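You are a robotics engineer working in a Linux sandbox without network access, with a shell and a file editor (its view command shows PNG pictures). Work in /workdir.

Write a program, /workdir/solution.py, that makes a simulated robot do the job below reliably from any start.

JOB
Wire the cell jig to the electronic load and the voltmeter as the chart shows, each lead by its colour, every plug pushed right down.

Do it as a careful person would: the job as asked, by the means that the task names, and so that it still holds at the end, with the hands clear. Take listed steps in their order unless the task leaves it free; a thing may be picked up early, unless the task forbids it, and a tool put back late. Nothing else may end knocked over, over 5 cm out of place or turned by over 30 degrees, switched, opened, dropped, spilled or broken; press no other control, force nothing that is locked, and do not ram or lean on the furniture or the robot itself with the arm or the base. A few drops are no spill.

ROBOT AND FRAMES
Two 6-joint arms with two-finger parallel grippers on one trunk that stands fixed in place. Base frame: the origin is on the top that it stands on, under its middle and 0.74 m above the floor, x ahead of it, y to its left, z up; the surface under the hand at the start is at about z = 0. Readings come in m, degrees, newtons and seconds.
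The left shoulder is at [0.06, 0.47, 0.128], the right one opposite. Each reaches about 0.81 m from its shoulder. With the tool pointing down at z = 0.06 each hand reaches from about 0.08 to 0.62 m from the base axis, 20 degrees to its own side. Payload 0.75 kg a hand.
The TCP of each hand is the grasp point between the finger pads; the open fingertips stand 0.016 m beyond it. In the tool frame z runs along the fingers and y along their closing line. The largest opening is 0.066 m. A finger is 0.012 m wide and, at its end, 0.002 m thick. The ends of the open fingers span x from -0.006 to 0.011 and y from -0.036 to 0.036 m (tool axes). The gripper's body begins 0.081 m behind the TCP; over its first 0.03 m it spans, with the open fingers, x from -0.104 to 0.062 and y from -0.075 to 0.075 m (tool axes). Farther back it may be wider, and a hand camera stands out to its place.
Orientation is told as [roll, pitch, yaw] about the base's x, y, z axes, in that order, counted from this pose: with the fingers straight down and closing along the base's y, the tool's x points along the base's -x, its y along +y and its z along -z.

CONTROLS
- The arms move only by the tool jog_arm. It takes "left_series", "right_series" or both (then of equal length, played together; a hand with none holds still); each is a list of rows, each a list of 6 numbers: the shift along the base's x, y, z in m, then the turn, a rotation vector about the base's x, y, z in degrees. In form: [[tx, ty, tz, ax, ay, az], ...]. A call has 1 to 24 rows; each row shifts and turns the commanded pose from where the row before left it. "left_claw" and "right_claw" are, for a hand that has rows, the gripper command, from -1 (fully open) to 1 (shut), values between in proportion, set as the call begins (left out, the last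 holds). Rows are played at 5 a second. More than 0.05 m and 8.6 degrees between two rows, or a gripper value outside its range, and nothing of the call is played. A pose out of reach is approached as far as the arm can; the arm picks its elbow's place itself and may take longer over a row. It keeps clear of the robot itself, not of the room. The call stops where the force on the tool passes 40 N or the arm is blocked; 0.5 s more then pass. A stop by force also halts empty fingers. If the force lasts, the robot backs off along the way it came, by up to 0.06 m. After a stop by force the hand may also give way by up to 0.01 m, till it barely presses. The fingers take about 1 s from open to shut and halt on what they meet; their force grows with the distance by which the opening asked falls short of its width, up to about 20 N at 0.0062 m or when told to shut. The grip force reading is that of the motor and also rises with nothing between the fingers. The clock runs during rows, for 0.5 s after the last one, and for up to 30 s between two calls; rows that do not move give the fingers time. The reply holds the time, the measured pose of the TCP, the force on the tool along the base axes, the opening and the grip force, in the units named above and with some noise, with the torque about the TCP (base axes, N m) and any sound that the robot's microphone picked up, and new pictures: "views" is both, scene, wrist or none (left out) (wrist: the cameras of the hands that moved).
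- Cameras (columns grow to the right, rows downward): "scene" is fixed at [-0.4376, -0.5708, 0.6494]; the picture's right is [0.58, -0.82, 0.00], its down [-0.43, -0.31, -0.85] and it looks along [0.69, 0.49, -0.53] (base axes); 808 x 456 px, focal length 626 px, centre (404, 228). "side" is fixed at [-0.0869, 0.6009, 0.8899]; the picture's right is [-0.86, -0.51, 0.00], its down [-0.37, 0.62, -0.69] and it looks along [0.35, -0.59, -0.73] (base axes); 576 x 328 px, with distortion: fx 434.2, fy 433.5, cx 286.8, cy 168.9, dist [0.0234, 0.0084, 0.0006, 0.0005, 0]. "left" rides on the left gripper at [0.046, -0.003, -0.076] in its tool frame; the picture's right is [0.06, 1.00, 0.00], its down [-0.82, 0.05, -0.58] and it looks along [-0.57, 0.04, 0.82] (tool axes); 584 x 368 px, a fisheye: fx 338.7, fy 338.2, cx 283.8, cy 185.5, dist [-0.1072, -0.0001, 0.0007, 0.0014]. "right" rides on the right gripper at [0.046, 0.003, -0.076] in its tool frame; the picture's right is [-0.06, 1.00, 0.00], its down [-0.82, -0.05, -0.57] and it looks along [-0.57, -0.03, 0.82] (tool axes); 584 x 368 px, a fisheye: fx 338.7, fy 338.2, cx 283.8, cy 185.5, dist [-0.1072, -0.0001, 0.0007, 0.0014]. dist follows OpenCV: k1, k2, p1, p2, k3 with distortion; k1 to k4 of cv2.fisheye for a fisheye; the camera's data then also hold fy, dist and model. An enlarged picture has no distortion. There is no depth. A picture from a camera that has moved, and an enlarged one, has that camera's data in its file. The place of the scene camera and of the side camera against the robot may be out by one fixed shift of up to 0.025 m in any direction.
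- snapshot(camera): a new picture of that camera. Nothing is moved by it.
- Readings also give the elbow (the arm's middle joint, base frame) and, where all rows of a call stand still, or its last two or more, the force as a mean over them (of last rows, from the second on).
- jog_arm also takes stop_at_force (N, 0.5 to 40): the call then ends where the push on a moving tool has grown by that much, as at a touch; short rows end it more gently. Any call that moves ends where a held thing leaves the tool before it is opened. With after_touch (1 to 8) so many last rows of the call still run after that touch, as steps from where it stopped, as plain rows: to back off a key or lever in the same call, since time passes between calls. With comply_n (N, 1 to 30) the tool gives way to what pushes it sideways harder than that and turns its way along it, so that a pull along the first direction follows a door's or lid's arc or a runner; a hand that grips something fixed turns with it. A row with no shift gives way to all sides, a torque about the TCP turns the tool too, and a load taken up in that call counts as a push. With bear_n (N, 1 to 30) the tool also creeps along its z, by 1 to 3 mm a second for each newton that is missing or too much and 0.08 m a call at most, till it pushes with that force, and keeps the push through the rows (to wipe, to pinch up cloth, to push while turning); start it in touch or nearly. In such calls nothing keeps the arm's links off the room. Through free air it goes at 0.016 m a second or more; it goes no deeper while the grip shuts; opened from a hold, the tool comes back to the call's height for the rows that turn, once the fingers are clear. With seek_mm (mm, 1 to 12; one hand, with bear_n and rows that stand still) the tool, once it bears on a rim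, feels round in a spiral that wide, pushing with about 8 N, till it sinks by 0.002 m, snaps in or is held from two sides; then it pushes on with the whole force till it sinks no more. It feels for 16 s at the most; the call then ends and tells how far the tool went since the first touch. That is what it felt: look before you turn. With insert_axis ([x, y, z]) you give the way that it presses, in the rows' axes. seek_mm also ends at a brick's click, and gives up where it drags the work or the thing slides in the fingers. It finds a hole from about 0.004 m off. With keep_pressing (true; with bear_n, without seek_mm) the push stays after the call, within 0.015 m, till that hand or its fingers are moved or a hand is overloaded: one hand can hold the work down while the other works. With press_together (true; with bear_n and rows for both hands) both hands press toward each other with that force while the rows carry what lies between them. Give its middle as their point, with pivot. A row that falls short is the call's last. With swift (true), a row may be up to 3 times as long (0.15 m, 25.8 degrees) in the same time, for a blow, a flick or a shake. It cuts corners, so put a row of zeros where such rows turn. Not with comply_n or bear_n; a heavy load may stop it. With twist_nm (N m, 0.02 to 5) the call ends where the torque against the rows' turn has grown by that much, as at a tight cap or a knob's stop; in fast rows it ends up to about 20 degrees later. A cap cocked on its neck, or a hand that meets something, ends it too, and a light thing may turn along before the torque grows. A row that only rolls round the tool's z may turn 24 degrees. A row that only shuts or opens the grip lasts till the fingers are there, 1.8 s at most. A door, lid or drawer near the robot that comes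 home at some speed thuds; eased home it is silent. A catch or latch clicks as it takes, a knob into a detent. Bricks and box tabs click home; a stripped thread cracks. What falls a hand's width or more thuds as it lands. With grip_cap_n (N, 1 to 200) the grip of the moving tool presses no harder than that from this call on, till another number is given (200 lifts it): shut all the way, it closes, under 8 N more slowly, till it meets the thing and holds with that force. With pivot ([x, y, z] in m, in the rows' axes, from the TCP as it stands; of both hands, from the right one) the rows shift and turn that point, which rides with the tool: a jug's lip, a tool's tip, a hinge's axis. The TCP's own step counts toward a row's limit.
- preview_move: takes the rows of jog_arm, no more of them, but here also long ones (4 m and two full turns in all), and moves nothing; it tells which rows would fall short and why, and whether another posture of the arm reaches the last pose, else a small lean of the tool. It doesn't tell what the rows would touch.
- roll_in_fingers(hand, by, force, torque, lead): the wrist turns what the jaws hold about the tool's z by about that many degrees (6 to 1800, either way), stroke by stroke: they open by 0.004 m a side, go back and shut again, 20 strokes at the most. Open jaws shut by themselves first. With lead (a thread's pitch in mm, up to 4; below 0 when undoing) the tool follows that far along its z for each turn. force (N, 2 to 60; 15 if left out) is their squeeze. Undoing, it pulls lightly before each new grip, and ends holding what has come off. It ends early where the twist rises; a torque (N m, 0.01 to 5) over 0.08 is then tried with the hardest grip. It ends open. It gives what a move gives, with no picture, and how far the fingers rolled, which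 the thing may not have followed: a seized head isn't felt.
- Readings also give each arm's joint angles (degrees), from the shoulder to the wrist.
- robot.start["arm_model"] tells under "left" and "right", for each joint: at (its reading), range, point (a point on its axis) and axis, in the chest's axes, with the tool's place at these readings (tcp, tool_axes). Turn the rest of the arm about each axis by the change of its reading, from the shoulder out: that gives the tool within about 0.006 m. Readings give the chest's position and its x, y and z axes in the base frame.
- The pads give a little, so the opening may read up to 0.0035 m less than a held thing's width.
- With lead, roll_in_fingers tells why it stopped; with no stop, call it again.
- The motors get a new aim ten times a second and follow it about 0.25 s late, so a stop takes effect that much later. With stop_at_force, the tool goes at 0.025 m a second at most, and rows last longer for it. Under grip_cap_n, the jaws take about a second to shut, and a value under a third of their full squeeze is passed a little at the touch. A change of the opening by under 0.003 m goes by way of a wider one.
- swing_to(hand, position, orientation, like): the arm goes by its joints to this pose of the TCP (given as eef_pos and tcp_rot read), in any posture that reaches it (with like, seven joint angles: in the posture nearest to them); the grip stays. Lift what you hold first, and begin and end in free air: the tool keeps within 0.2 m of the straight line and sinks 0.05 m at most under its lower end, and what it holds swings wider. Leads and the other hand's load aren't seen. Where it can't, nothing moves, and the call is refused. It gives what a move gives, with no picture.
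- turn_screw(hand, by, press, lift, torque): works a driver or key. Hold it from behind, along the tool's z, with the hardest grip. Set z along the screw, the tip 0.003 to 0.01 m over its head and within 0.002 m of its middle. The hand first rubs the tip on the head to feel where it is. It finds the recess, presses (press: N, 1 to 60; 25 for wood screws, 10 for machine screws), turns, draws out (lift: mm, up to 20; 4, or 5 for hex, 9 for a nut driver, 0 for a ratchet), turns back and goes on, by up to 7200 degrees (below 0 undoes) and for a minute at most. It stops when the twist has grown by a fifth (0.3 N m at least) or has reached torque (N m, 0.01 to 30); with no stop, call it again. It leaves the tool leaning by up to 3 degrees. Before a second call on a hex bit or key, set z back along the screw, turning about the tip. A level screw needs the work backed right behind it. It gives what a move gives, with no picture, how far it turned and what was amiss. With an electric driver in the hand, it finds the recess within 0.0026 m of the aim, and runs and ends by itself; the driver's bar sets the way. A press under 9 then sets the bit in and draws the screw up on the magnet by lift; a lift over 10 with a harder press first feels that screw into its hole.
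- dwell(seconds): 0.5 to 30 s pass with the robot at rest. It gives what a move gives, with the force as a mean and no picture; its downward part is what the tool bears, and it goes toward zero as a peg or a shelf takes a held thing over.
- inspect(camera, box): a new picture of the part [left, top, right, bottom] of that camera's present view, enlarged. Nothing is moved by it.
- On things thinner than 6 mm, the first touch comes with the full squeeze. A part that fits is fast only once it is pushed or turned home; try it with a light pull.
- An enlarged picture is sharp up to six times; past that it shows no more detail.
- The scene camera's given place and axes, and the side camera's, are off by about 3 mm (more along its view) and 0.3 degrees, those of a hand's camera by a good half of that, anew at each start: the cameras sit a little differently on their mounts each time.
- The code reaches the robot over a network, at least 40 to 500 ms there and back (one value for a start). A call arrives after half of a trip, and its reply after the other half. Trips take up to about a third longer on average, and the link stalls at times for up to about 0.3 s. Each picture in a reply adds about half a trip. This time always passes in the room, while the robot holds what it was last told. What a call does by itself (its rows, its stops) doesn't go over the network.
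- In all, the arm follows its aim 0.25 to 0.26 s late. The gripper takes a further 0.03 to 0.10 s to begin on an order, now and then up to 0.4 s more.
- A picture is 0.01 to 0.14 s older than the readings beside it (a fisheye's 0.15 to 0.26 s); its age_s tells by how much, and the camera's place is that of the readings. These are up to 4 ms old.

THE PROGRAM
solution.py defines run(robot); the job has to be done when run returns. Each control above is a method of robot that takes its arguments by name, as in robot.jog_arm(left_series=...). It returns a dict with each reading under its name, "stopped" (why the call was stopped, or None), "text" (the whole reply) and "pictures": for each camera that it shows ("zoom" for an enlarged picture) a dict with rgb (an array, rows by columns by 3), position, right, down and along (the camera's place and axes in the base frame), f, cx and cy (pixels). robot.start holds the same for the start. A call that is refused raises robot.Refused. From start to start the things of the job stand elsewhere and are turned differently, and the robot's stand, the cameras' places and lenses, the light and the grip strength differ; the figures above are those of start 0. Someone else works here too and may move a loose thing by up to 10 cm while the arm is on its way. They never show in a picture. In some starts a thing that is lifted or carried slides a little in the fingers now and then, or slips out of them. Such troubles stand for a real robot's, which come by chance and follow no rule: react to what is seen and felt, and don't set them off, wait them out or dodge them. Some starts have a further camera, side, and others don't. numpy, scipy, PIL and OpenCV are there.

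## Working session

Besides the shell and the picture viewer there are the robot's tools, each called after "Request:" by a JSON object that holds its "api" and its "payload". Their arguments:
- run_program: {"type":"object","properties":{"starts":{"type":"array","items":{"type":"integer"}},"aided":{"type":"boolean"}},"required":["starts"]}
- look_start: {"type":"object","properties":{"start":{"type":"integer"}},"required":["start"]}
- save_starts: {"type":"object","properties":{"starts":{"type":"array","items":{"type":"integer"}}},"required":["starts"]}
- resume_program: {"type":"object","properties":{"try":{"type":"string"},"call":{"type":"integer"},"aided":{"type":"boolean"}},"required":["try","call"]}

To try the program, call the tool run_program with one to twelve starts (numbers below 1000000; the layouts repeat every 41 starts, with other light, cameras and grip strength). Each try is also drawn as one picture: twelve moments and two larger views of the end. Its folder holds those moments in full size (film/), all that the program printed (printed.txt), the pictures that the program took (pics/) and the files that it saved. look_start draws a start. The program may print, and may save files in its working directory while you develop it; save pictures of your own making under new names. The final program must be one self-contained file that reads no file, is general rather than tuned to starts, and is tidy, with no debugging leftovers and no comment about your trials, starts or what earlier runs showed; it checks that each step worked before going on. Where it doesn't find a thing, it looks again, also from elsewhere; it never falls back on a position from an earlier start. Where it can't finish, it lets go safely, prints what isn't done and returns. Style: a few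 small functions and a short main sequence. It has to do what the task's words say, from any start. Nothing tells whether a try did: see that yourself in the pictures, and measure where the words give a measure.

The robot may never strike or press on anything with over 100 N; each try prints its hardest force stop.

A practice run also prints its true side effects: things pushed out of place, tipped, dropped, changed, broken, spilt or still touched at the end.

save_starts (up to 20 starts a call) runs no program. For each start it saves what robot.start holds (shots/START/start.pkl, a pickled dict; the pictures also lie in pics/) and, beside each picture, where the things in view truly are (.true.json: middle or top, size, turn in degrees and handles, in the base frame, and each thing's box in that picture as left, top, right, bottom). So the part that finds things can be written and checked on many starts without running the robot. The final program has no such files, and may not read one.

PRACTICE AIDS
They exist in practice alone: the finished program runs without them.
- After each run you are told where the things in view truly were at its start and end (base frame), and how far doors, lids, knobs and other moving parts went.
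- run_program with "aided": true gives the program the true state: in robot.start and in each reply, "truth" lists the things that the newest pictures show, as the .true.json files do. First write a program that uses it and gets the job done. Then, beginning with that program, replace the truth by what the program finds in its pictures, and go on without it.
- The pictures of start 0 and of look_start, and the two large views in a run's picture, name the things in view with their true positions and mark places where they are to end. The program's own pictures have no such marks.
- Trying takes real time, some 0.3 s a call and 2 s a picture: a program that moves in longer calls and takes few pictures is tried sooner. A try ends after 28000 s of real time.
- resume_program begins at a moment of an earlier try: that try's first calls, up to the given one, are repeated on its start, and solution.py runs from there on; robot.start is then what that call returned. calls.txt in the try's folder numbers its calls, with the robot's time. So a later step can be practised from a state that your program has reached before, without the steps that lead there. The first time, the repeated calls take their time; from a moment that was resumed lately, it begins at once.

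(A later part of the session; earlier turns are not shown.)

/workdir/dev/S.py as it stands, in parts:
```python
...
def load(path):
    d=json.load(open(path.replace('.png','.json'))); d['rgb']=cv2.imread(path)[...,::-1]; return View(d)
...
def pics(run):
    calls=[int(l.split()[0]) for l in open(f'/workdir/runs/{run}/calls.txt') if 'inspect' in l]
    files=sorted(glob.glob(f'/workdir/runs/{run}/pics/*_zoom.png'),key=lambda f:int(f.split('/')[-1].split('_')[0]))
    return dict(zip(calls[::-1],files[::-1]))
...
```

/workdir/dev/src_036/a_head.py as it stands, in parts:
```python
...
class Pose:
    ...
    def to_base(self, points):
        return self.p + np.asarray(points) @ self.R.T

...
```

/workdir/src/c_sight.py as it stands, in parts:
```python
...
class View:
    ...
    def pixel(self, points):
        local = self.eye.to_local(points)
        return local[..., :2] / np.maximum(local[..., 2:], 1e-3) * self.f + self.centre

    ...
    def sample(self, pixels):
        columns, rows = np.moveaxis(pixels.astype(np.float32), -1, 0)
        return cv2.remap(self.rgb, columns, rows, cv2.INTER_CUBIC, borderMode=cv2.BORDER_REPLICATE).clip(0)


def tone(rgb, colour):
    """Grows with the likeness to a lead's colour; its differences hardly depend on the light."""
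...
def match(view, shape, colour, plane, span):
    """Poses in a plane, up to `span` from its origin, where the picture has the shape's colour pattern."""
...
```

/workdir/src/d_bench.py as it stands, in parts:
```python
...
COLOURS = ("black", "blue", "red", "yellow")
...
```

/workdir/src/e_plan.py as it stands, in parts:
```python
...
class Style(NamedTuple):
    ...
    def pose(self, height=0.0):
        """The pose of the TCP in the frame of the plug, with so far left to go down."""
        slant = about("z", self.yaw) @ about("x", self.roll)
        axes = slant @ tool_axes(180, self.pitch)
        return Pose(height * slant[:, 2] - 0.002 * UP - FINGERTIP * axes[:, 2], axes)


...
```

Request:
{"api": "run_program", "payload": {"starts": [5145,5146,5161,5153,5126,5127,5128,5130,5131,5132,5140,5150], "aided": true}}

```text
start 5145: the program ran to its end; ended at 689 s after 524 calls; force stops 1, the hardest at 47 N; side effects: none; picture: runs/039_start5145/film.png
truly, at the start (base frame, m): red test lead middle [0.203, 0.118, 0.003]; red banana plug middle [0.216, 0.341, 0.007], turned -101.0 degrees; red banana plug middle [0.19, -0.105, 0.007], turned -102.0 degrees; black test lead middle [0.28, -0.019, 0.003]; black banana plug middle [0.281, 0.205, 0.007], turned -97.0 degrees; black banana plug middle [0.28, -0.242, 0.007], turned -98.0 degrees; yellow test lead middle [0.133, -0.036, 0.003]; yellow banana plug middle [0.087, 0.183, 0.007], turned -85.0 degrees; yellow banana plug middle [0.179, -0.254, 0.007], turned -87.0 degrees; blue test lead middle [0.242, -0.114, 0.003]; blue banana plug middle [0.247, 0.109, 0.007], turned -99.0 degrees; blue banana plug middle [0.238, -0.338, 0.007], turned -100.0 degrees; bench voltmeter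 middle [0.376, -0.229, 0.02], turned -89.0 degrees; cell test jig middle [0.392, -0.025, 0.029], turned -90.0 degrees; electronic load middle [0.384, 0.199, 0.023], turned -85.0 degrees; wiring chart middle [0.576, -0.013, 0.133], turned -88.0 degrees
truly, at the end (base frame, m): red test lead middle [0.393, 0.109, 0.144]; red banana plug middle [0.34, 0.22, 0.058], turned 178.0 degrees; red banana plug middle [0.35, 0.041, 0.046], turned -21.0 degrees; black test lead middle [0.383, 0.03, 0.14]; black banana plug middle [0.344, 0.171, 0.058], turned -171.0 degrees; black banana plug middle [0.35, -0.091, 0.046], turned -2.0 degrees; yellow test lead middle [0.364, -0.136, 0.148]; yellow banana plug middle [0.35, -0.003, 0.046], turned 162.0 degrees; yellow banana plug middle [0.334, -0.255, 0.052], turned -7.0 degrees; blue test lead middle [0.374, -0.14, 0.158]; blue banana plug middle [0.35, -0.047, 0.046], turned 159.0 degrees; blue banana plug middle [0.333, -0.205, 0.052], turned -21.0 degrees; green terminal plug middle [0.275, 0.433, 0.019], turned -90.0 degrees; cell sensing card middle [0.333, 0.433, 0.026], turned -90.0 degrees; silver knob middle [0.21, 0.473, 0.014], turned 90.0 degrees; yellow blade fuse middle [0.275, 0.513, 0.018], turned -90.0 degrees

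start 5146: the program ran to its end; ended at 617 s after 459 calls; force stops 0; side effects: none; picture: runs/039_start5146/film.png
truly, at the start (base frame, m): red test lead middle [0.255, -0.06, 0.003]; red banana plug middle [0.255, 0.164, 0.007], turned -104.0 degrees; red banana plug middle [0.255, -0.283, 0.007], turned -105.0 degrees; black test lead middle [0.337, -0.107, 0.003]; black banana plug middle [0.329, 0.116, 0.007], turned -95.0 degrees; black banana plug middle [0.345, -0.33, 0.007], turned -96.0 degrees; yellow test lead middle [0.217, -0.157, 0.003]; yellow banana plug middle [0.208, 0.066, 0.007], turned -95.0 degrees; yellow banana plug middle [0.226, -0.381, 0.007], turned -96.0 degrees; blue test lead middle [0.293, -0.001, 0.003]; blue banana plug middle [0.299, 0.222, 0.007], turned -99.0 degrees; blue banana plug middle [0.287, -0.225, 0.007], turned -100.0 degrees; electronic load middle [0.439, 0.126, 0.023], turned -84.0 degrees; bench voltmeter middle [0.44, -0.279, 0.02], turned -88.0 degrees; cell test jig middle [0.442, -0.075, 0.029], turned -90.0 degrees; cell sensing card middle [0.383, 0.383, 0.026], turned -90.0 degrees
truly, at the end (base frame, m): red test lead middle [0.452, 0.046, 0.141]; red banana plug middle [0.395, 0.146, 0.058], turned -176.0 degrees; red banana plug middle [0.4, -0.006, 0.046], turned -17.0 degrees; black test lead middle [0.444, -0.023, 0.139]; black banana plug middle [0.4, 0.096, 0.058], turned -176.0 degrees; black banana plug middle [0.396, -0.138, 0.046], turned -3.0 degrees; yellow test lead middle [0.438, -0.185, 0.137]; yellow banana plug middle [0.399, -0.05, 0.046], turned 173.0 degrees; yellow banana plug middle [0.399, -0.305, 0.052], turned -2.0 degrees; blue test lead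 middle [0.405, -0.16, 0.08]; blue banana plug middle [0.398, -0.094, 0.046], turned 173.0 degrees; blue banana plug middle [0.398, -0.255, 0.052], turned -3.0 degrees; silver knob middle [0.26, 0.423, 0.014], turned 90.0 degrees; green terminal plug middle [0.325, 0.383, 0.019], turned -90.0 degrees; cell sensing card middle [0.383, 0.383, 0.026], turned -90.0 degrees; yellow blade fuse middle [0.325, 0.463, 0.018], turned -90.0 degrees

start 5161: the program ran to its end; ended at 873 s after 570 calls; force stops 2, the hardest at 40 N; side effects: none; picture: runs/039_start5161/film.png
truly, at the start (base frame, m): red test lead middle [0.166, -0.017, 0.003]; red banana plug middle [0.153, 0.206, 0.007], turned -94.0 degrees; red banana plug middle [0.178, -0.24, 0.007], turned -95.0 degrees; black test lead middle [0.241, -0.011, 0.003]; black banana plug middle [0.228, 0.212, 0.007], turned -94.0 degrees; black banana plug middle [0.254, -0.234, 0.007], turned -95.0 degrees; yellow test lead middle [0.099, 0.039, 0.003]; yellow banana plug middle [0.085, 0.262, 0.007], turned -94.0 degrees; yellow banana plug middle [0.113, -0.184, 0.007], turned -95.0 degrees; blue test lead middle [0.184, 0.158, 0.003]; blue banana plug middle [0.174, 0.381, 0.007], turned -95.0 degrees; blue banana plug middle [0.193, -0.066, 0.007], turned -96.0 degrees; bench voltmeter middle [0.339, -0.118, 0.02], turned -98.0 degrees; electronic load middle [0.327, 0.294, 0.023], turned -89.0 degrees; cell test jig middle [0.342, 0.075, 0.029], turned -90.0 degrees; wiring chart middle [0.524, 0.075, 0.133], turned -90.0 degrees
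truly, at the end (base frame, m): red test lead middle [0.341, 0.21, 0.127]; red banana plug middle [0.285, 0.318, 0.058], turned -165.0 degrees; red banana plug middle [0.298, 0.138, 0.046], turned 17.0 degrees; black test lead middle [0.344, 0.142, 0.126]; black banana plug middle [0.286, 0.268, 0.058], turned -164.0 degrees; black banana plug middle [0.3, 0.007, 0.046], turned 24.0 degrees; yellow test lead middle [0.297, -0.041, 0.091]; yellow banana plug middle [0.299, 0.095, 0.046], turned 180.0 degrees; yellow banana plug middle [0.294, -0.137, 0.052], turned -2.0 degrees; blue test lead middle [0.31, -0.006, 0.084]; blue banana plug middle [0.3, 0.051, 0.046], turned -135.0 degrees; blue banana plug middle [0.301, -0.088, 0.052], turned 0.0 degrees; electronic load middle [0.327, 0.294, 0.023], turned -89.0 degrees; cell sensing card middle [0.283, 0.533, 0.026], turned -90.0 degrees; green terminal plug middle [0.225, 0.533, 0.019], turned -90.0 degrees; cell sensing card middle [0.345, 0.533, 0.026], turned 90.0 degrees

start 5153: the program ran to its end; ended at 825 s after 615 calls; force stops 0; side effects: none; picture: runs/039_start5153/film.png
truly, at the start (base frame, m): red test lead middle [0.302, -0.112, 0.003]; red banana plug middle [0.295, 0.111, 0.007], turned -93.0 degrees; red banana plug middle [0.324, -0.334, 0.007], turned -83.0 degrees; black test lead middle [0.338, -0.005, 0.003]; black banana plug middle [0.342, 0.218, 0.007], turned -98.0 degrees; black banana plug middle [0.335, -0.229, 0.007], turned -99.0 degrees; yellow test lead middle [0.212, -0.019, 0.003]; yellow banana plug middle [0.226, 0.204, 0.007], turned -101.0 degrees; yellow banana plug middle [0.197, -0.242, 0.007], turned -102.0 degrees; blue test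 lead middle [0.264, -0.028, 0.003]; blue banana plug middle [0.27, 0.196, 0.007], turned -95.0 degrees; blue banana plug middle [0.257, -0.251, 0.007], turned -98.0 degrees; electronic load middle [0.441, 0.185, 0.023], turned -85.0 degrees; bench voltmeter middle [0.445, -0.218, 0.02], turned -94.0 degrees; cell test jig middle [0.442, -0.025, 0.029], turned -90.0 degrees; wiring chart middle [0.624, -0.025, 0.133], turned -90.0 degrees
truly, at the end (base frame, m): red test lead middle [0.412, 0.074, 0.096]; red banana plug middle [0.397, 0.206, 0.058], turned 80.0 degrees; red banana plug middle [0.4, 0.041, 0.046], turned -11.0 degrees; black test lead middle [0.426, 0.038, 0.08]; black banana plug middle [0.402, 0.156, 0.058], turned -178.0 degrees; black banana plug middle [0.4, -0.091, 0.046], turned -1.0 degrees; yellow test lead middle [0.401, -0.146, 0.097]; yellow banana plug middle [0.4, -0.003, 0.046], turned 163.0 degrees; yellow banana plug middle [0.401, -0.24, 0.052], turned -1.0 degrees; blue test lead middle [0.44, -0.131, 0.156]; blue banana plug middle [0.4, -0.047, 0.046], turned 165.0 degrees; blue banana plug middle [0.404, -0.19, 0.052], turned -7.0 degrees; green terminal plug middle [0.325, 0.433, 0.019], turned -90.0 degrees; silver knob middle [0.26, 0.473, 0.014], turned 90.0 degrees; cell sensing card middle [0.383, 0.433, 0.026], turned -90.0 degrees; yellow blade fuse middle [0.325, 0.513, 0.018], turned -90.0 degrees

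start 5126: the program ran to its end; ended at 794 s after 530 calls; force stops 0; side effects: none; picture: runs/039_start5126/film.png
truly, at the start (base frame, m): red test lead middle [0.257, -0.024, 0.003]; red banana plug middle [0.254, 0.2, 0.007], turned -97.0 degrees; red banana plug middle [0.26, -0.247, 0.007], turned -98.0 degrees; black test lead middle [0.306, -0.119, 0.003]; black banana plug middle [0.322, 0.099, 0.011], turned -133.0 degrees; black banana plug middle [0.314, -0.34, 0.007], turned 161.0 degrees; yellow test lead middle [0.181, -0.034, 0.003]; yellow banana plug middle [0.203, 0.188, 0.007], turned -103.0 degrees; yellow banana plug middle [0.159, -0.257, 0.007], turned -104.0 degrees; blue test lead middle [0.318, -0.042, 0.004]; blue banana plug middle [0.317, 0.181, 0.007], turned -89.0 degrees; blue banana plug middle [0.327, -0.264, 0.007], turned 115.0 degrees; bench voltmeter middle [0.428, -0.233, 0.02], turned -88.0 degrees; electronic load middle [0.44, 0.2, 0.023], turned -95.0 degrees; cell test jig middle [0.442, -0.025, 0.029], turned -90.0 degrees; wiring chart middle [0.631, -0.007, 0.133], turned -90.0 degrees
truly, at the end (base frame, m): red test lead middle [0.466, 0.134, 0.116]; red banana plug middle [0.401, 0.228, 0.058], turned -173.0 degrees; red banana plug middle [0.4, 0.041, 0.046], turned -1.0 degrees; black test lead middle [0.412, 0.022, 0.13]; black banana plug middle [0.396, 0.179, 0.058], turned -179.0 degrees; black banana plug middle [0.401, -0.091, 0.046], turned 14.0 degrees; yellow test lead middle [0.453, -0.132, 0.108]; yellow banana plug middle [0.4, -0.003, 0.046], turned -88.0 degrees; yellow banana plug middle [0.387, -0.26, 0.052], turned 4.0 degrees; blue test lead middle [0.449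, -0.134, 0.114]; blue banana plug middle [0.4, -0.047, 0.046], turned -174.0 degrees; blue banana plug middle [0.385, -0.21, 0.052], turned 5.0 degrees; green terminal plug middle [0.325, 0.433, 0.019], turned -90.0 degrees; silver knob middle [0.26, 0.473, 0.014], turned 90.0 degrees; cell sensing card middle [0.383, 0.433, 0.026], turned -90.0 degrees; yellow blade fuse middle [0.325, 0.513, 0.018], turned -90.0 degrees

start 5127: the program ran to its end; ended at 825 s after 555 calls; force stops 0; side effects: none; picture: runs/039_start5127/film.png
truly, at the start (base frame, m): red test lead middle [0.212, -0.176, 0.003]; red banana plug middle [0.215, 0.047, 0.007], turned -98.0 degrees; red banana plug middle [0.209, -0.4, 0.007], turned -99.0 degrees; black test lead middle [0.285, -0.12, 0.003]; black banana plug middle [0.285, 0.103, 0.007], turned -104.0 degrees; black banana plug middle [0.285, -0.343, 0.007], turned -105.0 degrees; yellow test lead middle [0.132, -0.089, 0.003]; yellow banana plug middle [0.167, 0.132, 0.007], turned -106.0 degrees; yellow banana plug middle [0.098, -0.31, 0.007], turned -107.0 degrees; blue test lead middle [0.243, -0.168, 0.003]; blue banana plug middle [0.246, 0.055, 0.007], turned -98.0 degrees; blue banana plug middle [0.24, -0.392, 0.007], turned -99.0 degrees; red clock module middle [0.395, 0.413, 0.016], turned 90.0 degrees; blue relay middle [0.333, 0.413, 0.024], turned -90.0 degrees; cell sensing card middle [0.395, 0.333, 0.026], turned 90.0 degrees; yellow blade fuse middle [0.275, 0.413, 0.018], turned -90.0 degrees
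truly, at the end (base frame, m): red test lead middle [0.397, 0.017, 0.133]; red banana plug middle [0.349, 0.12, 0.058], turned -171.0 degrees; red banana plug middle [0.35, -0.059, 0.046], turned -21.0 degrees; black test lead middle [0.393, -0.046, 0.129]; black banana plug middle [0.35, 0.07, 0.058], turned -94.0 degrees; black banana plug middle [0.35, -0.191, 0.046], turned -7.0 degrees; yellow test lead middle [0.343, -0.245, 0.092]; yellow banana plug middle [0.35, -0.103, 0.046], turned 158.0 degrees; yellow banana plug middle [0.338, -0.34, 0.052], turned -21.0 degrees; blue test lead middle [0.38, -0.231, 0.16]; blue banana plug middle [0.35, -0.147, 0.046], turned 153.0 degrees; blue banana plug middle [0.348, -0.291, 0.052], turned -21.0 degrees; green terminal plug middle [0.275, 0.333, 0.019], turned -90.0 degrees; silver knob middle [0.21, 0.373, 0.014], turned 90.0 degrees; cell sensing card middle [0.333, 0.333, 0.026], turned -90.0 degrees; yellow blade fuse middle [0.275, 0.413, 0.018], turned -90.0 degrees

start 5128: the program ran to its end; ended at 2252 s after 1467 calls; force stops 0; side effects: none; picture: runs/039_start5128/film.png
truly, at the start (base frame, m): red test lead middle [0.175, 0.109, 0.003]; red banana plug middle [0.173, 0.332, 0.007], turned -97.0 degrees; red banana plug middle [0.177, -0.115, 0.007], turned -98.0 degrees; black test lead middle [0.293, 0.046, 0.003]; black banana plug middle [0.292, 0.269, 0.007], turned -97.0 degrees; black banana plug middle [0.295, -0.178, 0.007], turned -98.0 degrees; yellow test lead middle [0.157, -0.057, 0.003]; yellow banana plug middle [0.141, 0.165, 0.007], turned -93.0 degrees; yellow banana plug middle [0.173, -0.28, 0.007], turned -94.0 degrees; blue test lead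 middle [0.243, 0.081, 0.003]; blue banana plug middle [0.235, 0.304, 0.007], turned -95.0 degrees; blue banana plug middle [0.251, -0.143, 0.007], turned -96.0 degrees; bench voltmeter middle [0.39, -0.171, 0.02], turned -91.0 degrees; electronic load middle [0.392, 0.226, 0.023], turned -87.0 degrees; cell test jig middle [0.392, 0.025, 0.029], turned -90.0 degrees; wiring chart middle [0.577, 0.067, 0.133], turned -90.0 degrees
truly, at the end (base frame, m): red test lead middle [0.398, 0.169, 0.15]; red banana plug middle [0.348, 0.248, 0.058], turned -175.0 degrees; red banana plug middle [0.35, 0.091, 0.046], turned 0.0 degrees; black test lead middle [0.342, 0.007, 0.08]; black banana plug middle [0.351, 0.198, 0.058], turned -172.0 degrees; black banana plug middle [0.308, -0.181, 0.052], turned 45.0 degrees; yellow test lead middle [0.377, -0.096, 0.112]; yellow banana plug middle [0.35, 0.047, 0.046], turned 177.0 degrees; yellow banana plug middle [0.334, -0.224, 0.052], turned 28.0 degrees; blue test lead middle [0.268, -0.036, 0.053]; blue banana plug middle [0.35, 0.003, 0.046], turned 170.0 degrees; blue banana plug middle [0.121, -0.114, 0.007], turned 74.0 degrees; green terminal plug middle [0.275, 0.483, 0.019], turned -90.0 degrees; cell sensing card middle [0.333, 0.483, 0.026], turned -90.0 degrees; silver knob middle [0.21, 0.523, 0.014], turned 90.0 degrees; bench voltmeter middle [0.357, -0.18, 0.02], turned -58.0 degrees
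Not done: the blue socket of the voltmeter has no plug pushed right down.

start 5130: the program ran to its end; ended at 666 s after 478 calls; force stops 2, the hardest at 42 N; side effects: none; picture: runs/039_start5130/film.png
truly, at the start (base frame, m): red test lead middle [0.175, 0.17, 0.003]; red banana plug middle [0.179, 0.393, 0.007], turned -98.0 degrees; red banana plug middle [0.172, -0.054, 0.007], turned -99.0 degrees; black test lead middle [0.226, 0.067, 0.004]; black banana plug middle [0.237, 0.29, 0.007], turned -62.0 degrees; black banana plug middle [0.179, -0.15, 0.007], turned 111.0 degrees; yellow test lead middle [0.109, -0.054, 0.003]; yellow banana plug middle [0.068, 0.166, 0.007], turned -87.0 degrees; yellow banana plug middle [0.15, -0.274, 0.007], turned -88.0 degrees; blue test lead middle [0.227, -0.064, 0.003]; blue banana plug middle [0.197, 0.157, 0.007], turned -145.0 degrees; blue banana plug middle [0.261, -0.284, 0.007], turned -158.0 degrees; electronic load middle [0.333, 0.247, 0.023], turned -92.0 degrees; bench voltmeter middle [0.328, -0.177, 0.02], turned -89.0 degrees; cell test jig middle [0.342, 0.025, 0.029], turned -90.0 degrees; cell sensing card middle [0.345, 0.483, 0.026], turned 90.0 degrees
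truly, at the end (base frame, m): red test lead middle [0.331, 0.163, 0.155]; red banana plug middle [0.292, 0.274, 0.058], turned -172.0 degrees; red banana plug middle [0.3, 0.091, 0.046], turned 3.0 degrees; black test lead middle [0.335, 0.099, 0.135]; black banana plug middle [0.291, 0.224, 0.058], turned -176.0 degrees; black banana plug middle [0.3, -0.041, 0.046], turned -1.0 degrees; yellow test lead middle [0.313, -0.083, 0.081]; yellow banana plug middle [0.3, 0.047, 0.046], turned -177.0 degrees; yellow banana plug middle [0.287, -0.202, 0.052], turned 0.0 degrees; blue test lead middle [0.358, -0.084, 0.09]; blue banana plug middle [0.3, 0.003, 0.046], turned 164.0 degrees; blue banana plug middle [0.286, -0.152, 0.052], turned -11.0 degrees; electronic load middle [0.333, 0.247, 0.023], turned -92.0 degrees; cell sensing card middle [0.283, 0.483, 0.026], turned -90.0 degrees; green terminal plug middle [0.225, 0.483, 0.019], turned -90.0 degrees; bench voltmeter middle [0.328, -0.176, 0.02], turned -89.0 degrees

start 5131: the program ran to its end; ended at 775 s after 501 calls; force stops 0; side effects: none; picture: runs/039_start5131/film.png
truly, at the start (base frame, m): red test lead middle [0.261, 0.169, 0.003]; red banana plug middle [0.284, 0.392, 0.007], turned -103.0 degrees; red banana plug middle [0.238, -0.053, 0.007], turned -103.0 degrees; black test lead middle [0.3, 0.069, 0.003]; black banana plug middle [0.259, 0.287, 0.007], turned 140.0 degrees; black banana plug middle [0.34, -0.15, 0.007], turned 143.0 degrees; yellow test lead middle [0.183, -0.051, 0.003]; yellow banana plug middle [0.224, 0.169, 0.007], turned -108.0 degrees; yellow banana plug middle [0.142, -0.271, 0.007], turned -109.0 degrees; blue test lead middle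 [0.301, -0.026, 0.004]; blue banana plug middle [0.337, 0.187, 0.007], turned 103.0 degrees; blue banana plug middle [0.325, -0.245, 0.007], turned -46.0 degrees; bench voltmeter middle [0.435, -0.197, 0.02], turned -89.0 degrees; electronic load middle [0.445, 0.22, 0.023], turned -91.0 degrees; cell test jig middle [0.442, 0.025, 0.029], turned -90.0 degrees; wiring chart middle [0.627, -0.011, 0.133], turned -90.0 degrees
truly, at the end (base frame, m): red test lead middle [0.444, 0.143, 0.151]; red banana plug middle [0.404, 0.246, 0.058], turned -180.0 degrees; red banana plug middle [0.4, 0.091, 0.046], turned 0.0 degrees; black test lead middle [0.452, 0.066, 0.132]; black banana plug middle [0.403, 0.196, 0.058], turned -175.0 degrees; black banana plug middle [0.4, -0.041, 0.046], turned 13.0 degrees; yellow test lead middle [0.424, -0.099, 0.14]; yellow banana plug middle [0.4, 0.047, 0.046], turned -179.0 degrees; yellow banana plug middle [0.394, -0.222, 0.052], turned 5.0 degrees; blue test lead middle [0.452, -0.092, 0.135]; blue banana plug middle [0.4, 0.003, 0.046], turned -176.0 degrees; blue banana plug middle [0.393, -0.172, 0.052], turned 5.0 degrees; green terminal plug middle [0.325, 0.483, 0.019], turned -90.0 degrees; silver knob middle [0.26, 0.523, 0.014], turned 90.0 degrees; cell sensing card middle [0.383, 0.483, 0.026], turned -90.0 degrees; bench voltmeter middle [0.435, -0.197, 0.02], turned -89.0 degrees

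start 5132: the program ran to its end; ended at 2345 s after 1596 calls; force stops 1, the hardest at 40 N; side effects: none; picture: runs/039_start5132/film.png
truly, at the start (base frame, m): red test lead middle [0.148, -0.065, 0.003]; red banana plug middle [0.149, 0.158, 0.007], turned -98.0 degrees; red banana plug middle [0.147, -0.289, 0.007], turned -99.0 degrees; black test lead middle [0.23, -0.081, 0.003]; black banana plug middle [0.227, 0.143, 0.007], turned -89.0 degrees; black banana plug middle [0.228, -0.305, 0.007], turned -87.0 degrees; yellow test lead middle [0.125, 0.011, 0.003]; yellow banana plug middle [0.137, 0.235, 0.007], turned -101.0 degrees; yellow banana plug middle [0.112, -0.212, 0.007], turned -102.0 degrees; blue test lead middle [0.214, -0.157, 0.003]; blue banana plug middle [0.21, 0.066, 0.007], turned -92.0 degrees; blue banana plug middle [0.219, -0.381, 0.007], turned -96.0 degrees; red clock module middle [0.345, 0.463, 0.016], turned 90.0 degrees; cell sensing card middle [0.345, 0.383, 0.026], turned 90.0 degrees; blue relay middle [0.283, 0.463, 0.024], turned -90.0 degrees; cell sensing card middle [0.283, 0.383, 0.026], turned -90.0 degrees
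truly, at the end (base frame, m): red test lead middle [0.268, 0.052, 0.05]; red banana plug middle [0.283, 0.147, 0.058], turned 178.0 degrees; red banana plug middle [0.297, -0.012, 0.046], turned -14.0 degrees; black test lead middle [0.347, -0.016, 0.12]; black banana plug middle [0.287, 0.097, 0.058], turned 161.0 degrees; black banana plug middle [0.301, -0.144, 0.046], turned 2.0 degrees; yellow test lead middle [0.359, -0.174, 0.086]; yellow banana plug middle [0.298, -0.056, 0.046], turned -177.0 degrees; yellow banana plug middle [0.294, -0.304, 0.052], turned 0.0 degrees; blue test lead middle [0.25, -0.03, 0.032]; blue banana plug middle [0.3, -0.1, 0.046], turned -144.0 degrees; blue banana plug middle [0.117, 0.054, 0.01], turned -38.0 degrees; cell sensing card middle [0.283, 0.383, 0.026], turned -90.0 degrees; green terminal plug middle [0.225, 0.383, 0.019], turned -90.0 degrees; silver knob middle [0.16, 0.423, 0.014], turned 90.0 degrees; cell sensing card middle [0.345, 0.383, 0.026], turned 90.0 degrees
Not done: the blue socket of the voltmeter has no plug pushed right down.

start 5140: the program ran to its end; ended at 786 s after 531 calls; force stops 1, the hardest at 42 N; side effects: none; picture: runs/039_start5140/film.png
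truly, at the start (base frame, m): red test lead middle [0.135, 0.137, 0.003]; red banana plug middle [0.123, 0.36, 0.007], turned -89.0 degrees; red banana plug middle [0.134, -0.087, 0.007], turned -104.0 degrees; black test lead middle [0.244, 0.097, 0.003]; black banana plug middle [0.236, 0.32, 0.007], turned -95.0 degrees; black banana plug middle [0.252, -0.127, 0.007], turned -96.0 degrees; yellow test lead middle [0.078, 0.059, 0.003]; yellow banana plug middle [0.066, 0.282, 0.007], turned -94.0 degrees; yellow banana plug middle [0.089, -0.165, 0.007], turned -95.0 degrees; blue test lead middle [0.164, 0.043, 0.003]; blue banana plug middle [0.175, 0.266, 0.007], turned -100.0 degrees; blue banana plug middle [0.153, -0.18, 0.007], turned -100.0 degrees; cell test jig middle [0.342, 0.075, 0.029], turned -90.0 degrees; bench voltmeter middle [0.343, -0.129, 0.02], turned -92.0 degrees; electronic load middle [0.329, 0.275, 0.023], turned -93.0 degrees; wiring chart middle [0.524, 0.075, 0.133], turned -90.0 degrees
truly, at the end (base frame, m): red test lead middle [0.342, 0.197, 0.084]; red banana plug middle [0.289, 0.302, 0.058], turned 99.0 degrees; red banana plug middle [0.3, 0.141, 0.046], turned -2.0 degrees; black test lead middle [0.353, 0.138, 0.108]; black banana plug middle [0.286, 0.252, 0.058], turned 179.0 degrees; black banana plug middle [0.3, 0.009, 0.046], turned -2.0 degrees; yellow test lead middle [0.329, -0.041, 0.101]; yellow banana plug middle [0.3, 0.097, 0.046], turned 179.0 degrees; yellow banana plug middle [0.3, -0.152, 0.052], turned -3.0 degrees; blue test lead middle [0.356, -0.054, 0.093]; blue banana plug middle [0.3, 0.053, 0.046], turned 160.0 degrees; blue banana plug middle [0.302, -0.103, 0.052], turned -112.0 degrees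; electronic load middle [0.329, 0.275, 0.023], turned -93.0 degrees; cell sensing card middle [0.283, 0.533, 0.026], turned -90.0 degrees; green terminal plug middle [0.225, 0.533, 0.019], turned -90.0 degrees; cell sensing card middle [0.345, 0.533, 0.026], turned 90.0 degrees

start 5150: the program ran to its end; ended at 2018 s after 1486 calls; force stops 4, the hardest at 42 N; side effects: none; picture: runs/039_start5150/film.png
truly, at the start (base frame, m): red test lead middle [0.194, 0.15, 0.003]; red banana plug middle [0.249, 0.367, 0.007], turned -98.0 degrees; red banana plug middle [0.133, -0.065, 0.007], turned -105.0 degrees; black test lead middle [0.286, 0.061, 0.003]; black banana plug middle [0.28, 0.284, 0.007], turned -96.0 degrees; black banana plug middle [0.293, -0.163, 0.007], turned -97.0 degrees; yellow test lead middle [0.141, -0.018, 0.003]; yellow banana plug middle [0.135, 0.205, 0.007], turned -111.0 degrees; yellow banana plug middle [0.14, -0.241, 0.007], turned -110.0 degrees; blue test lead middle [0.206, 0.063, 0.003]; blue banana plug middle [0.221, 0.286, 0.007], turned -99.0 degrees; blue banana plug middle [0.192, -0.161, 0.007], turned -101.0 degrees; bench voltmeter middle [0.386, -0.129, 0.02], turned -90.0 degrees; cell test jig middle [0.392, 0.075, 0.029], turned -90.0 degrees; wiring chart middle [0.574, 0.079, 0.133], turned -91.0 degrees; electronic load middle [0.389, 0.29, 0.023], turned -88.0 degrees
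truly, at the end (base frame, m): red test lead middle [0.229, 0.222, 0.082]; red banana plug middle [0.349, 0.312, 0.058], turned -172.0 degrees; red banana plug middle [0.178, 0.187, 0.046], turned -1.0 degrees; black test lead middle [0.268, 0.136, 0.06]; black banana plug middle [0.351, 0.262, 0.058], turned -163.0 degrees; black banana plug middle [0.294, -0.02, 0.052], turned -42.0 degrees; yellow test lead middle [0.164, 0.089, 0.06]; yellow banana plug middle [0.181, 0.144, 0.046], turned 172.0 degrees; yellow banana plug middle [0.25, -0.044, 0.052], turned -55.0 degrees; blue test lead middle [0.132, 0.069, 0.027]; blue banana plug middle [0.184, 0.1, 0.046], turned 179.0 degrees; blue banana plug middle [0.11, 0.14, 0.009], turned -121.0 degrees; electronic load middle [0.392, 0.29, 0.023], turned -87.0 degrees; green terminal plug middle [0.275, 0.533, 0.019], turned -90.0 degrees; cell sensing card middle [0.333, 0.533, 0.026], turned -90.0 degrees; cell test jig middle [0.224, 0.124, 0.029], turned -86.0 degrees
Not done: the blue socket of the voltmeter has no plug pushed right down.
```

```bash
cd /workdir; for s in 5128 5150; do grep -n "INJECT\|ins q" runs/039_start$s/log.txt | head -3 | cut -c1-200; grep "track ring black" runs/039_start$s/log2.txt | head -3; done; grep 'SETBACK\|INJECT\|pulled\|regrip\|retry: cable\|seek\|lay down\|END\|!!\|DONE\|box ' runs/039_start5132/log.txt | grep -v snap | cut -c1-150 | head -60
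```

```text
11:  25   48.7 retry: INJECT box jig [-39.8 -79.3 0.0]
23:  42   78.3    ins q0.99 tip [-119.7 -26.7 68.3] tilt [-22.1  -0.7] held q0.57 tip[0.4 1.0 -0.9] ypr[-0 7.7 0.0] F [-1.  -0.2 -6.7] TRUE [0.241, -0.157, 0.13] tilt 22
24:  44   80.8    ins q0.98 tip [-68.3 -5.3 28.3] tilt [-2.1  0.2] held q0.54 tip[0.4 1.0 -1.7] ypr[-0 9.4 -0.0] F [1.1 2.  3.5] TRUE [0.283, -0.141, 0.095] tilt 1
  27   55.6     track ring black 0.69 [356.4 -141.4 40.5] ypr[0 -1.2 -0.8] moved [40.8 -17.9 6.5]
  40   75.7     track ring black 0.54 [338.0 -83.0 60.7] ypr[-0 4.0 -0.7] moved [22.4 40.5 26.7]
  42   78.3     track ring black 0.99 [365.1 -135.2 50.2] ypr[0 -3.3 -1.2] moved [49.5 -11.7 16.2]
11:  25   42.6 retry: INJECT box jig [67.1 -31.8 0.0]
23:  43   68.4    ins q0.99 tip [-11.1 82.1 80.6] tilt [-33.4  -0.4] held q0.52 tip[-2.5 -0.8 -2.2] ypr[-0 3.2 0.0] F [ -6.5 -13.2  -3.8] TRUE [0.353, -0.023, 0.142] tilt 33
24:  45   71.4    ins q0.98 tip [-42.5 -6.7 36.0] tilt [0.3 1.2] held q0.59 tip[-2.6 -0.8 -2.5] ypr[-0 3.4 0.0] F [ 1.7 10.1 -3.7] TRUE [0.301, -0.11, 0.103] tilt 4
  39   64.3     track ring black 0.25 [417.9 -46.9 31.1] ypr[-0 0.1 -0.3] moved [-0.9 -3.8 -2.9]
  41   66.5     track ring black 0.34 [399.2 37.5 46.5] ypr[0 -2.5 -0.3] moved [-19.6 80.6 12.5]
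  43   68.4     track ring black 0.99 [349.9 -100.1 41.1] ypr[0 -1.3 -0.2] moved [-68.9 -57.0 7.1]
   4    6.3 box load [276.4 112.2 46.0] -0 1
   7   10.8 box jig [315.3 -87.8 34.0] -5 3
  17   24.5 box voltmeter [308.8 -293.0 40.0] -9 1
  19   27.1 box voltmeter [303.5 -284.4 40.0] -9 1
  21   29.9 box jig [305.9 -76.0 34.0] -4 3
  24   35.5 box load [281.6 120.4 46.0] -0 1
  35   57.6 retry: INJECT box jig [67.9 33.2 0.0]
  81  121.0 DONE the black socket of the jig
  93  140.0 box jig [315.4 -88.0 34.0] -5 1
  95  142.6 box jig [305.7 -76.0 34.0] -4 1
  98  148.0 retry: INJECT box load [67.5 7.5 0.0]
 116  174.2  lay down at [130.0 90.0 6.9] ypr[126 0.0 0.0]
 120  183.4 SETBACK could not line the plug up with the black socket of the load
 122  186.1 box load [278.8 125.1 46.0] -1 1
 124  188.4 box load [280.5 121.2 46.0] -0 1
 164  241.6 DONE the black socket of the load
 179  265.8 retry: INJECT plug yellow [89.1 14.0 0.0]
 184  277.7 SETBACK lost sight of the yellow plug
 187  284.3 box jig [310.4 -72.6 34.0] -5 3
 189  286.8 box jig [304.7 -76.4 34.0] -5 3
 243  358.6 DONE the yellow socket of the jig
 250  370.0 retry: INJECT box voltmeter [-15.7 91.3 0.0]
 292  425.7 DONE the yellow socket of the voltmeter
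 304  445.2 box voltmeter [310.8 -135.0 40.0] by one ring
 306  448.1 box voltmeter [302.5 -124.5 40.0] by one ring
 362  529.1 DONE the blue socket of the jig
 408  594.5  lay down at [100.0 60.0 6.9] ypr[142 0.0 0.0]
 412  603.5 SETBACK could not line the plug up with the blue socket of the voltmeter
 462  673.8 SETBACK the voltmeter is nowhere to be seen
 537  776.5  lay down at [100.0 60.0 6.9] ypr[142 0.0 0.0]
 542  787.0 SETBACK the pin did not get into the blue socket of the voltmeter
 593  859.8 SETBACK the voltmeter is nowhere to be seen
 668  964.8  lay down at [100.0 60.0 6.9] ypr[142 0.0 0.0]
 672  973.9 SETBACK the pin did not get into the blue socket of the voltmeter
 723 1047.2 SETBACK the voltmeter is nowhere to be seen
 806 1161.6     mv l 10 [293.0 -94.9 82.3] trail [-53.5 -47.9 70.7] F [-1.3  3.2 -1.2] w 12.9 q [-81  40  74  65  53 -95] !! stopped in row 6 (left ha
 807 1162.8  lay down at [100.0 60.0 6.9] ypr[142 0.0 0.0]
 811 1172.7 SETBACK the pin did not get into the blue socket of the voltmeter
 862 1244.9 SETBACK the voltmeter is nowhere to be seen
 868 1253.2 retry: INJECT plug red [-20.2 -57.7 0.0]
 911 1313.1 DONE the red socket of the jig
 956 1374.8 DONE the red socket of the load
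 967 1397.4 SETBACK lost sight of the blue plug
1019 1475.1 SETBACK the voltmeter is nowhere to be seen
1028 1491.0 SETBACK lost sight of the blue plug
1079 1564.1 SETBACK the voltmeter is nowhere to be seen
1087 1578.2   retry: cable [254.5 36.5 7.0] (85, 180, 0) 11
1097 1592.9  lay down at [130.0 120.0 6.9] ypr[128 0.0 0.0]
1152 1675.2 SETBACK the voltmeter is nowhere to be seen
1173 1710.2  lay down at [100.0 90.0 6.9] ypr[137 0.0 0.0]
1177 1719.7 SETBACK could not line the plug up with the blue socket of the voltmeter
1228 1791.9 SETBACK the voltmeter is nowhere to be seen
1252 1830.0  lay down at [100.0 90.0 6.9] ypr[137 0.0 0.0]
1256 1839.2 SETBACK could not line the plug up with the blue socket of the voltmeter
1306 1910.0 SETBACK the voltmeter is nowhere to be seen
1333 1954.5  lay down at [100.0 90.0 6.9] ypr[137 0.0 0.0]
1337 1964.0 SETBACK could not line the plug up with the blue socket of the voltmeter
1388 2037.1 SETBACK the voltmeter is nowhere to be seen
1409 2068.5  lay down at [100.0 90.0 6.9] ypr[137 0.0 0.0]
1413 2077.5 SETBACK could not line the plug up with the blue socket of the voltmeter
```

View /workdir/runs/039_start5132/film.png

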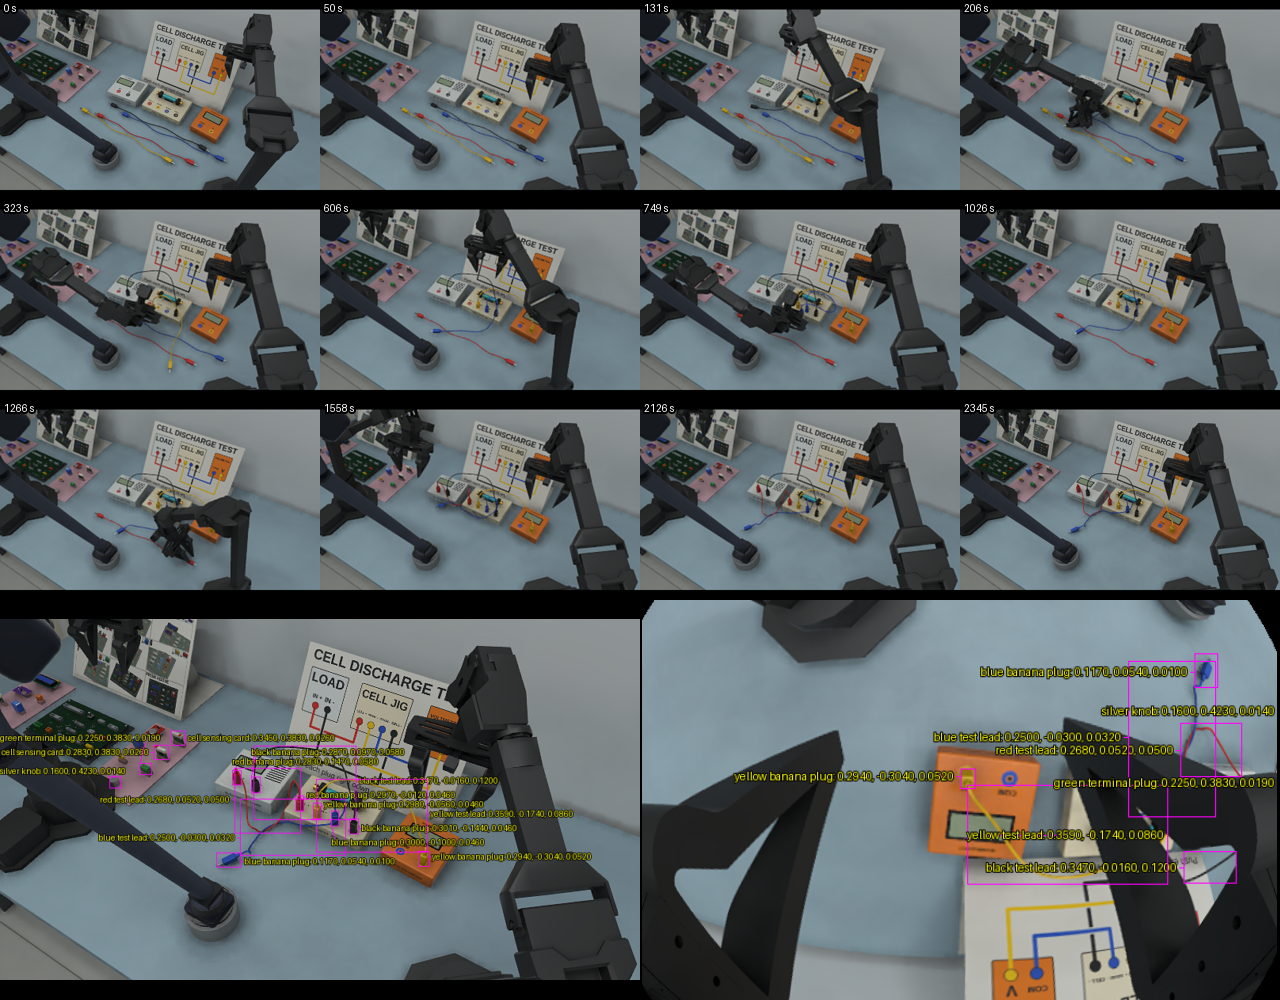

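```bash
cd /workdir/dev && cat > t23.py <<'EOF'
"""colour of tracked rings and plugs"""
import sys,re,glob,pickle
from S import *
from multiprocessing import Pool
def one(d):
    run=d.split('/')[-1]; P=pics(run); out=[]
    for l in open(d+'/log2.txt'):
        m=re.match(r'\s*(\d+)\s+\S+\s+track (ring|plug) (\w+) ([\d.]+) \[(.*?)\] ypr\[(.*?)\]',l)
        if m and float(m[4])>0.5 and int(m[1]) in P:
            f=lambda s:np.array([float(x) for x in s.split()])
            v=load(P[int(m[1])]); pose=Pose(f(m[5])/1000,Rotation.from_euler('ZYX',f(m[6]),degrees=True).as_matrix())
            sh=RingShape if m[2]=='ring' else PlugShape
            rgb=v.sample(v.pixel(pose.to_base(sh.inside))[None])[0]
            out.append((run,int(m[1]),m[2],m[3],float(m[4]),np.median(rgb,0),[np.median(tone(rgb,c)) for c in ('blue','red','yellow')]))
    return out
if __name__=='__main__':
    with Pool(6) as P: R=sum(P.map(one,sorted(glob.glob('/workdir/runs/03[4-7]_*')+glob.glob('/workdir/runs/039_*'))),[])
    pickle.dump(R,open('t23.pkl','wb'))
    np.set_printoptions(precision=2)
    for s in ('ring','plug'):
        for c in COLOURS:
            A=[r for r in R if r[2]==s and r[3]==c and r[0]<'037' and r[4]>(0.7 if s=='ring' else 0.5)]
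            T=np.array([r[6] for r in A]); print(s,c,len(A),*[f'{n} {np.percentile(T[:,i],[0,1,50,99,100])}' for i,n in enumerate(('blue','red','yellow'))])
    for r in R:
        if r[3]=='black' and max(r[6])>0.25: print(r[:5],r[5].round(),np.array(r[6]))
EOF
python t23.py | head -60
```

```text
ring black 639 blue [-0.22 -0.18 -0.02  0.1   0.12] red [-0.12 -0.1  -0.02  0.07  0.08] yellow [-0.09 -0.07  0.02  0.16  0.19]
ring blue 655 blue [0.28 0.33 0.64 0.91 0.96] red [-0.46 -0.43 -0.22 -0.07 -0.03] yellow [-0.74 -0.71 -0.53 -0.3  -0.24]
ring red 634 blue [-0.75 -0.67 -0.45 -0.18 -0.11] red [0.28 0.42 0.74 1.1  1.16] yellow [-1.93 -1.8  -1.08 -0.45 -0.17]
ring yellow 643 blue [-1.61 -1.5  -1.02 -0.59 -0.44] red [-0.56 -0.53 -0.29 -0.1  -0.06] yellow [0.39 0.52 0.91 1.4  1.49]
plug black 293 blue [-0.13 -0.11  0.03  0.14  0.15] red [-0.12 -0.1  -0.03  0.04  0.05] yellow [-0.1  -0.1  -0.02  0.11  0.12]
plug blue 308 blue [0.45 0.46 0.63 0.84 0.86] red [-0.38 -0.37 -0.22 -0.13 -0.1 ] yellow [-0.67 -0.66 -0.52 -0.39 -0.37]
plug red 298 blue [-0.58 -0.56 -0.39 -0.26 -0.22] red [0.52 0.59 0.74 0.94 1.01] yellow [-1.61 -1.47 -1.09 -0.8  -0.69]
plug yellow 315 blue [-1.35 -1.29 -0.91 -0.71 -0.62] red [-0.43 -0.38 -0.25 -0.16 -0.13] yellow [0.56 0.64 0.82 1.17 1.25]
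('039_start5128', 27, 'ring', 'black', 0.69) [ 47.  74. 152.] [ 0.86 -0.39 -0.66]
('039_start5128', 42, 'ring', 'black', 0.99) [ 53.  83. 171.] [ 0.88 -0.38 -0.68]
('039_start5128', 44, 'ring', 'black', 0.98) [ 65.  95. 180.] [ 0.79 -0.35 -0.61]
('039_start5128', 46, 'ring', 'black', 0.77) [ 69.  93. 167.] [ 0.69 -0.28 -0.54]
('039_start5128', 50, 'ring', 'black', 0.91) [ 48.  66. 118.] [ 0.68 -0.28 -0.53]
('039_start5128', 52, 'ring', 'black', 0.94) [ 53.  67. 109.] [ 0.55 -0.21 -0.45]
('039_start5128', 54, 'ring', 'black', 0.83) [ 64.  78. 115.] [ 0.46 -0.18 -0.37]
('039_start5128', 56, 'ring', 'black', 0.83) [ 62.  76. 113.] [ 0.45 -0.18 -0.36]
('039_start5128', 58, 'ring', 'black', 0.83) [ 59.  72. 107.] [ 0.46 -0.18 -0.38]
('039_start5128', 60, 'ring', 'black', 0.86) [ 57.  70. 105.] [ 0.47 -0.18 -0.38]
('039_start5128', 62, 'ring', 'black', 0.84) [ 63.  76. 114.] [ 0.47 -0.18 -0.37]
('039_start5128', 64, 'ring', 'black', 0.78) [ 68.  81. 117.] [ 0.41 -0.16 -0.33]
('039_start5150', 43, 'ring', 'black', 0.99) [ 48.  72. 139.] [ 0.78 -0.36 -0.6 ]
('039_start5150', 45, 'ring', 'black', 0.98) [ 59.  84. 159.] [ 0.75 -0.32 -0.6 ]
('039_start5150', 47, 'ring', 'black', 0.8) [ 76.  97. 163.] [ 0.62 -0.21 -0.51]
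('039_start5150', 51, 'ring', 'black', 0.97) [ 49.  65. 115.] [ 0.65 -0.26 -0.53]
('039_start5150', 53, 'ring', 'black', 0.91) [ 50.  64. 110.] [ 0.59 -0.21 -0.49]
('039_start5150', 55, 'ring', 'black', 0.89) [54. 63. 98.] [ 0.48 -0.12 -0.41]
```

```bash
cd /workdir/dev && sed -e 's/float(m\[4\])>0.5/float(m[4])>0.3/' -e 's/np.median(tone(rgb,c))/np.percentile(tone(rgb,c),70)/' -e 's/0.7 if s==.ring. else 0.5/0.3/' -e "s/if r\[3\]=='black' and max(r\[6\])>0.25/if r[0]<'037' and (r[3]=='black' and max(r[6])>0.22 or r[3]!='black' and r[6][('blue','red','yellow').index(r[3])]<0.3)/" t23.py > t24.py && python t24.py | head -40
```

```text
ring black 718 blue [-0.21 -0.17 -0.    0.13  0.2 ] red [-0.11 -0.09 -0.01  0.07  0.1 ] yellow [-0.07 -0.06  0.03  0.18  0.2 ]
ring blue 737 blue [0.3  0.36 0.66 0.93 0.99] red [-0.44 -0.41 -0.18  0.04  0.09] yellow [-0.74 -0.7  -0.48 -0.13 -0.06]
ring red 740 blue [-0.75 -0.65 -0.4   0.04  0.16] red [0.32 0.44 0.78 1.12 1.26] yellow [-1.91 -1.77 -0.89 -0.07 -0.01]
ring yellow 726 blue [-1.59 -1.47 -0.95 -0.17  0.17] red [-0.54 -0.51 -0.24 -0.08 -0.05] yellow [0.41 0.56 0.96 1.42 1.49]
plug black 293 blue [-0.12 -0.11  0.04  0.15  0.17] red [-0.1  -0.09 -0.02  0.05  0.06] yellow [-0.09 -0.09 -0.01  0.12  0.12]
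plug blue 308 blue [0.57 0.6  0.74 0.9  0.92] red [-0.37 -0.33 -0.19 -0.1  -0.08] yellow [-0.65 -0.63 -0.49 -0.35 -0.33]
plug red 298 blue [-0.55 -0.53 -0.37 -0.23 -0.17] red [0.72 0.74 0.9  1.04 1.11] yellow [-1.59 -1.44 -1.01 -0.68 -0.66]
plug yellow 315 blue [-1.32 -1.22 -0.84 -0.6  -0.48] red [-0.4  -0.36 -0.22 -0.12 -0.07] yellow [0.76 0.86 1.02 1.29 1.34]
```

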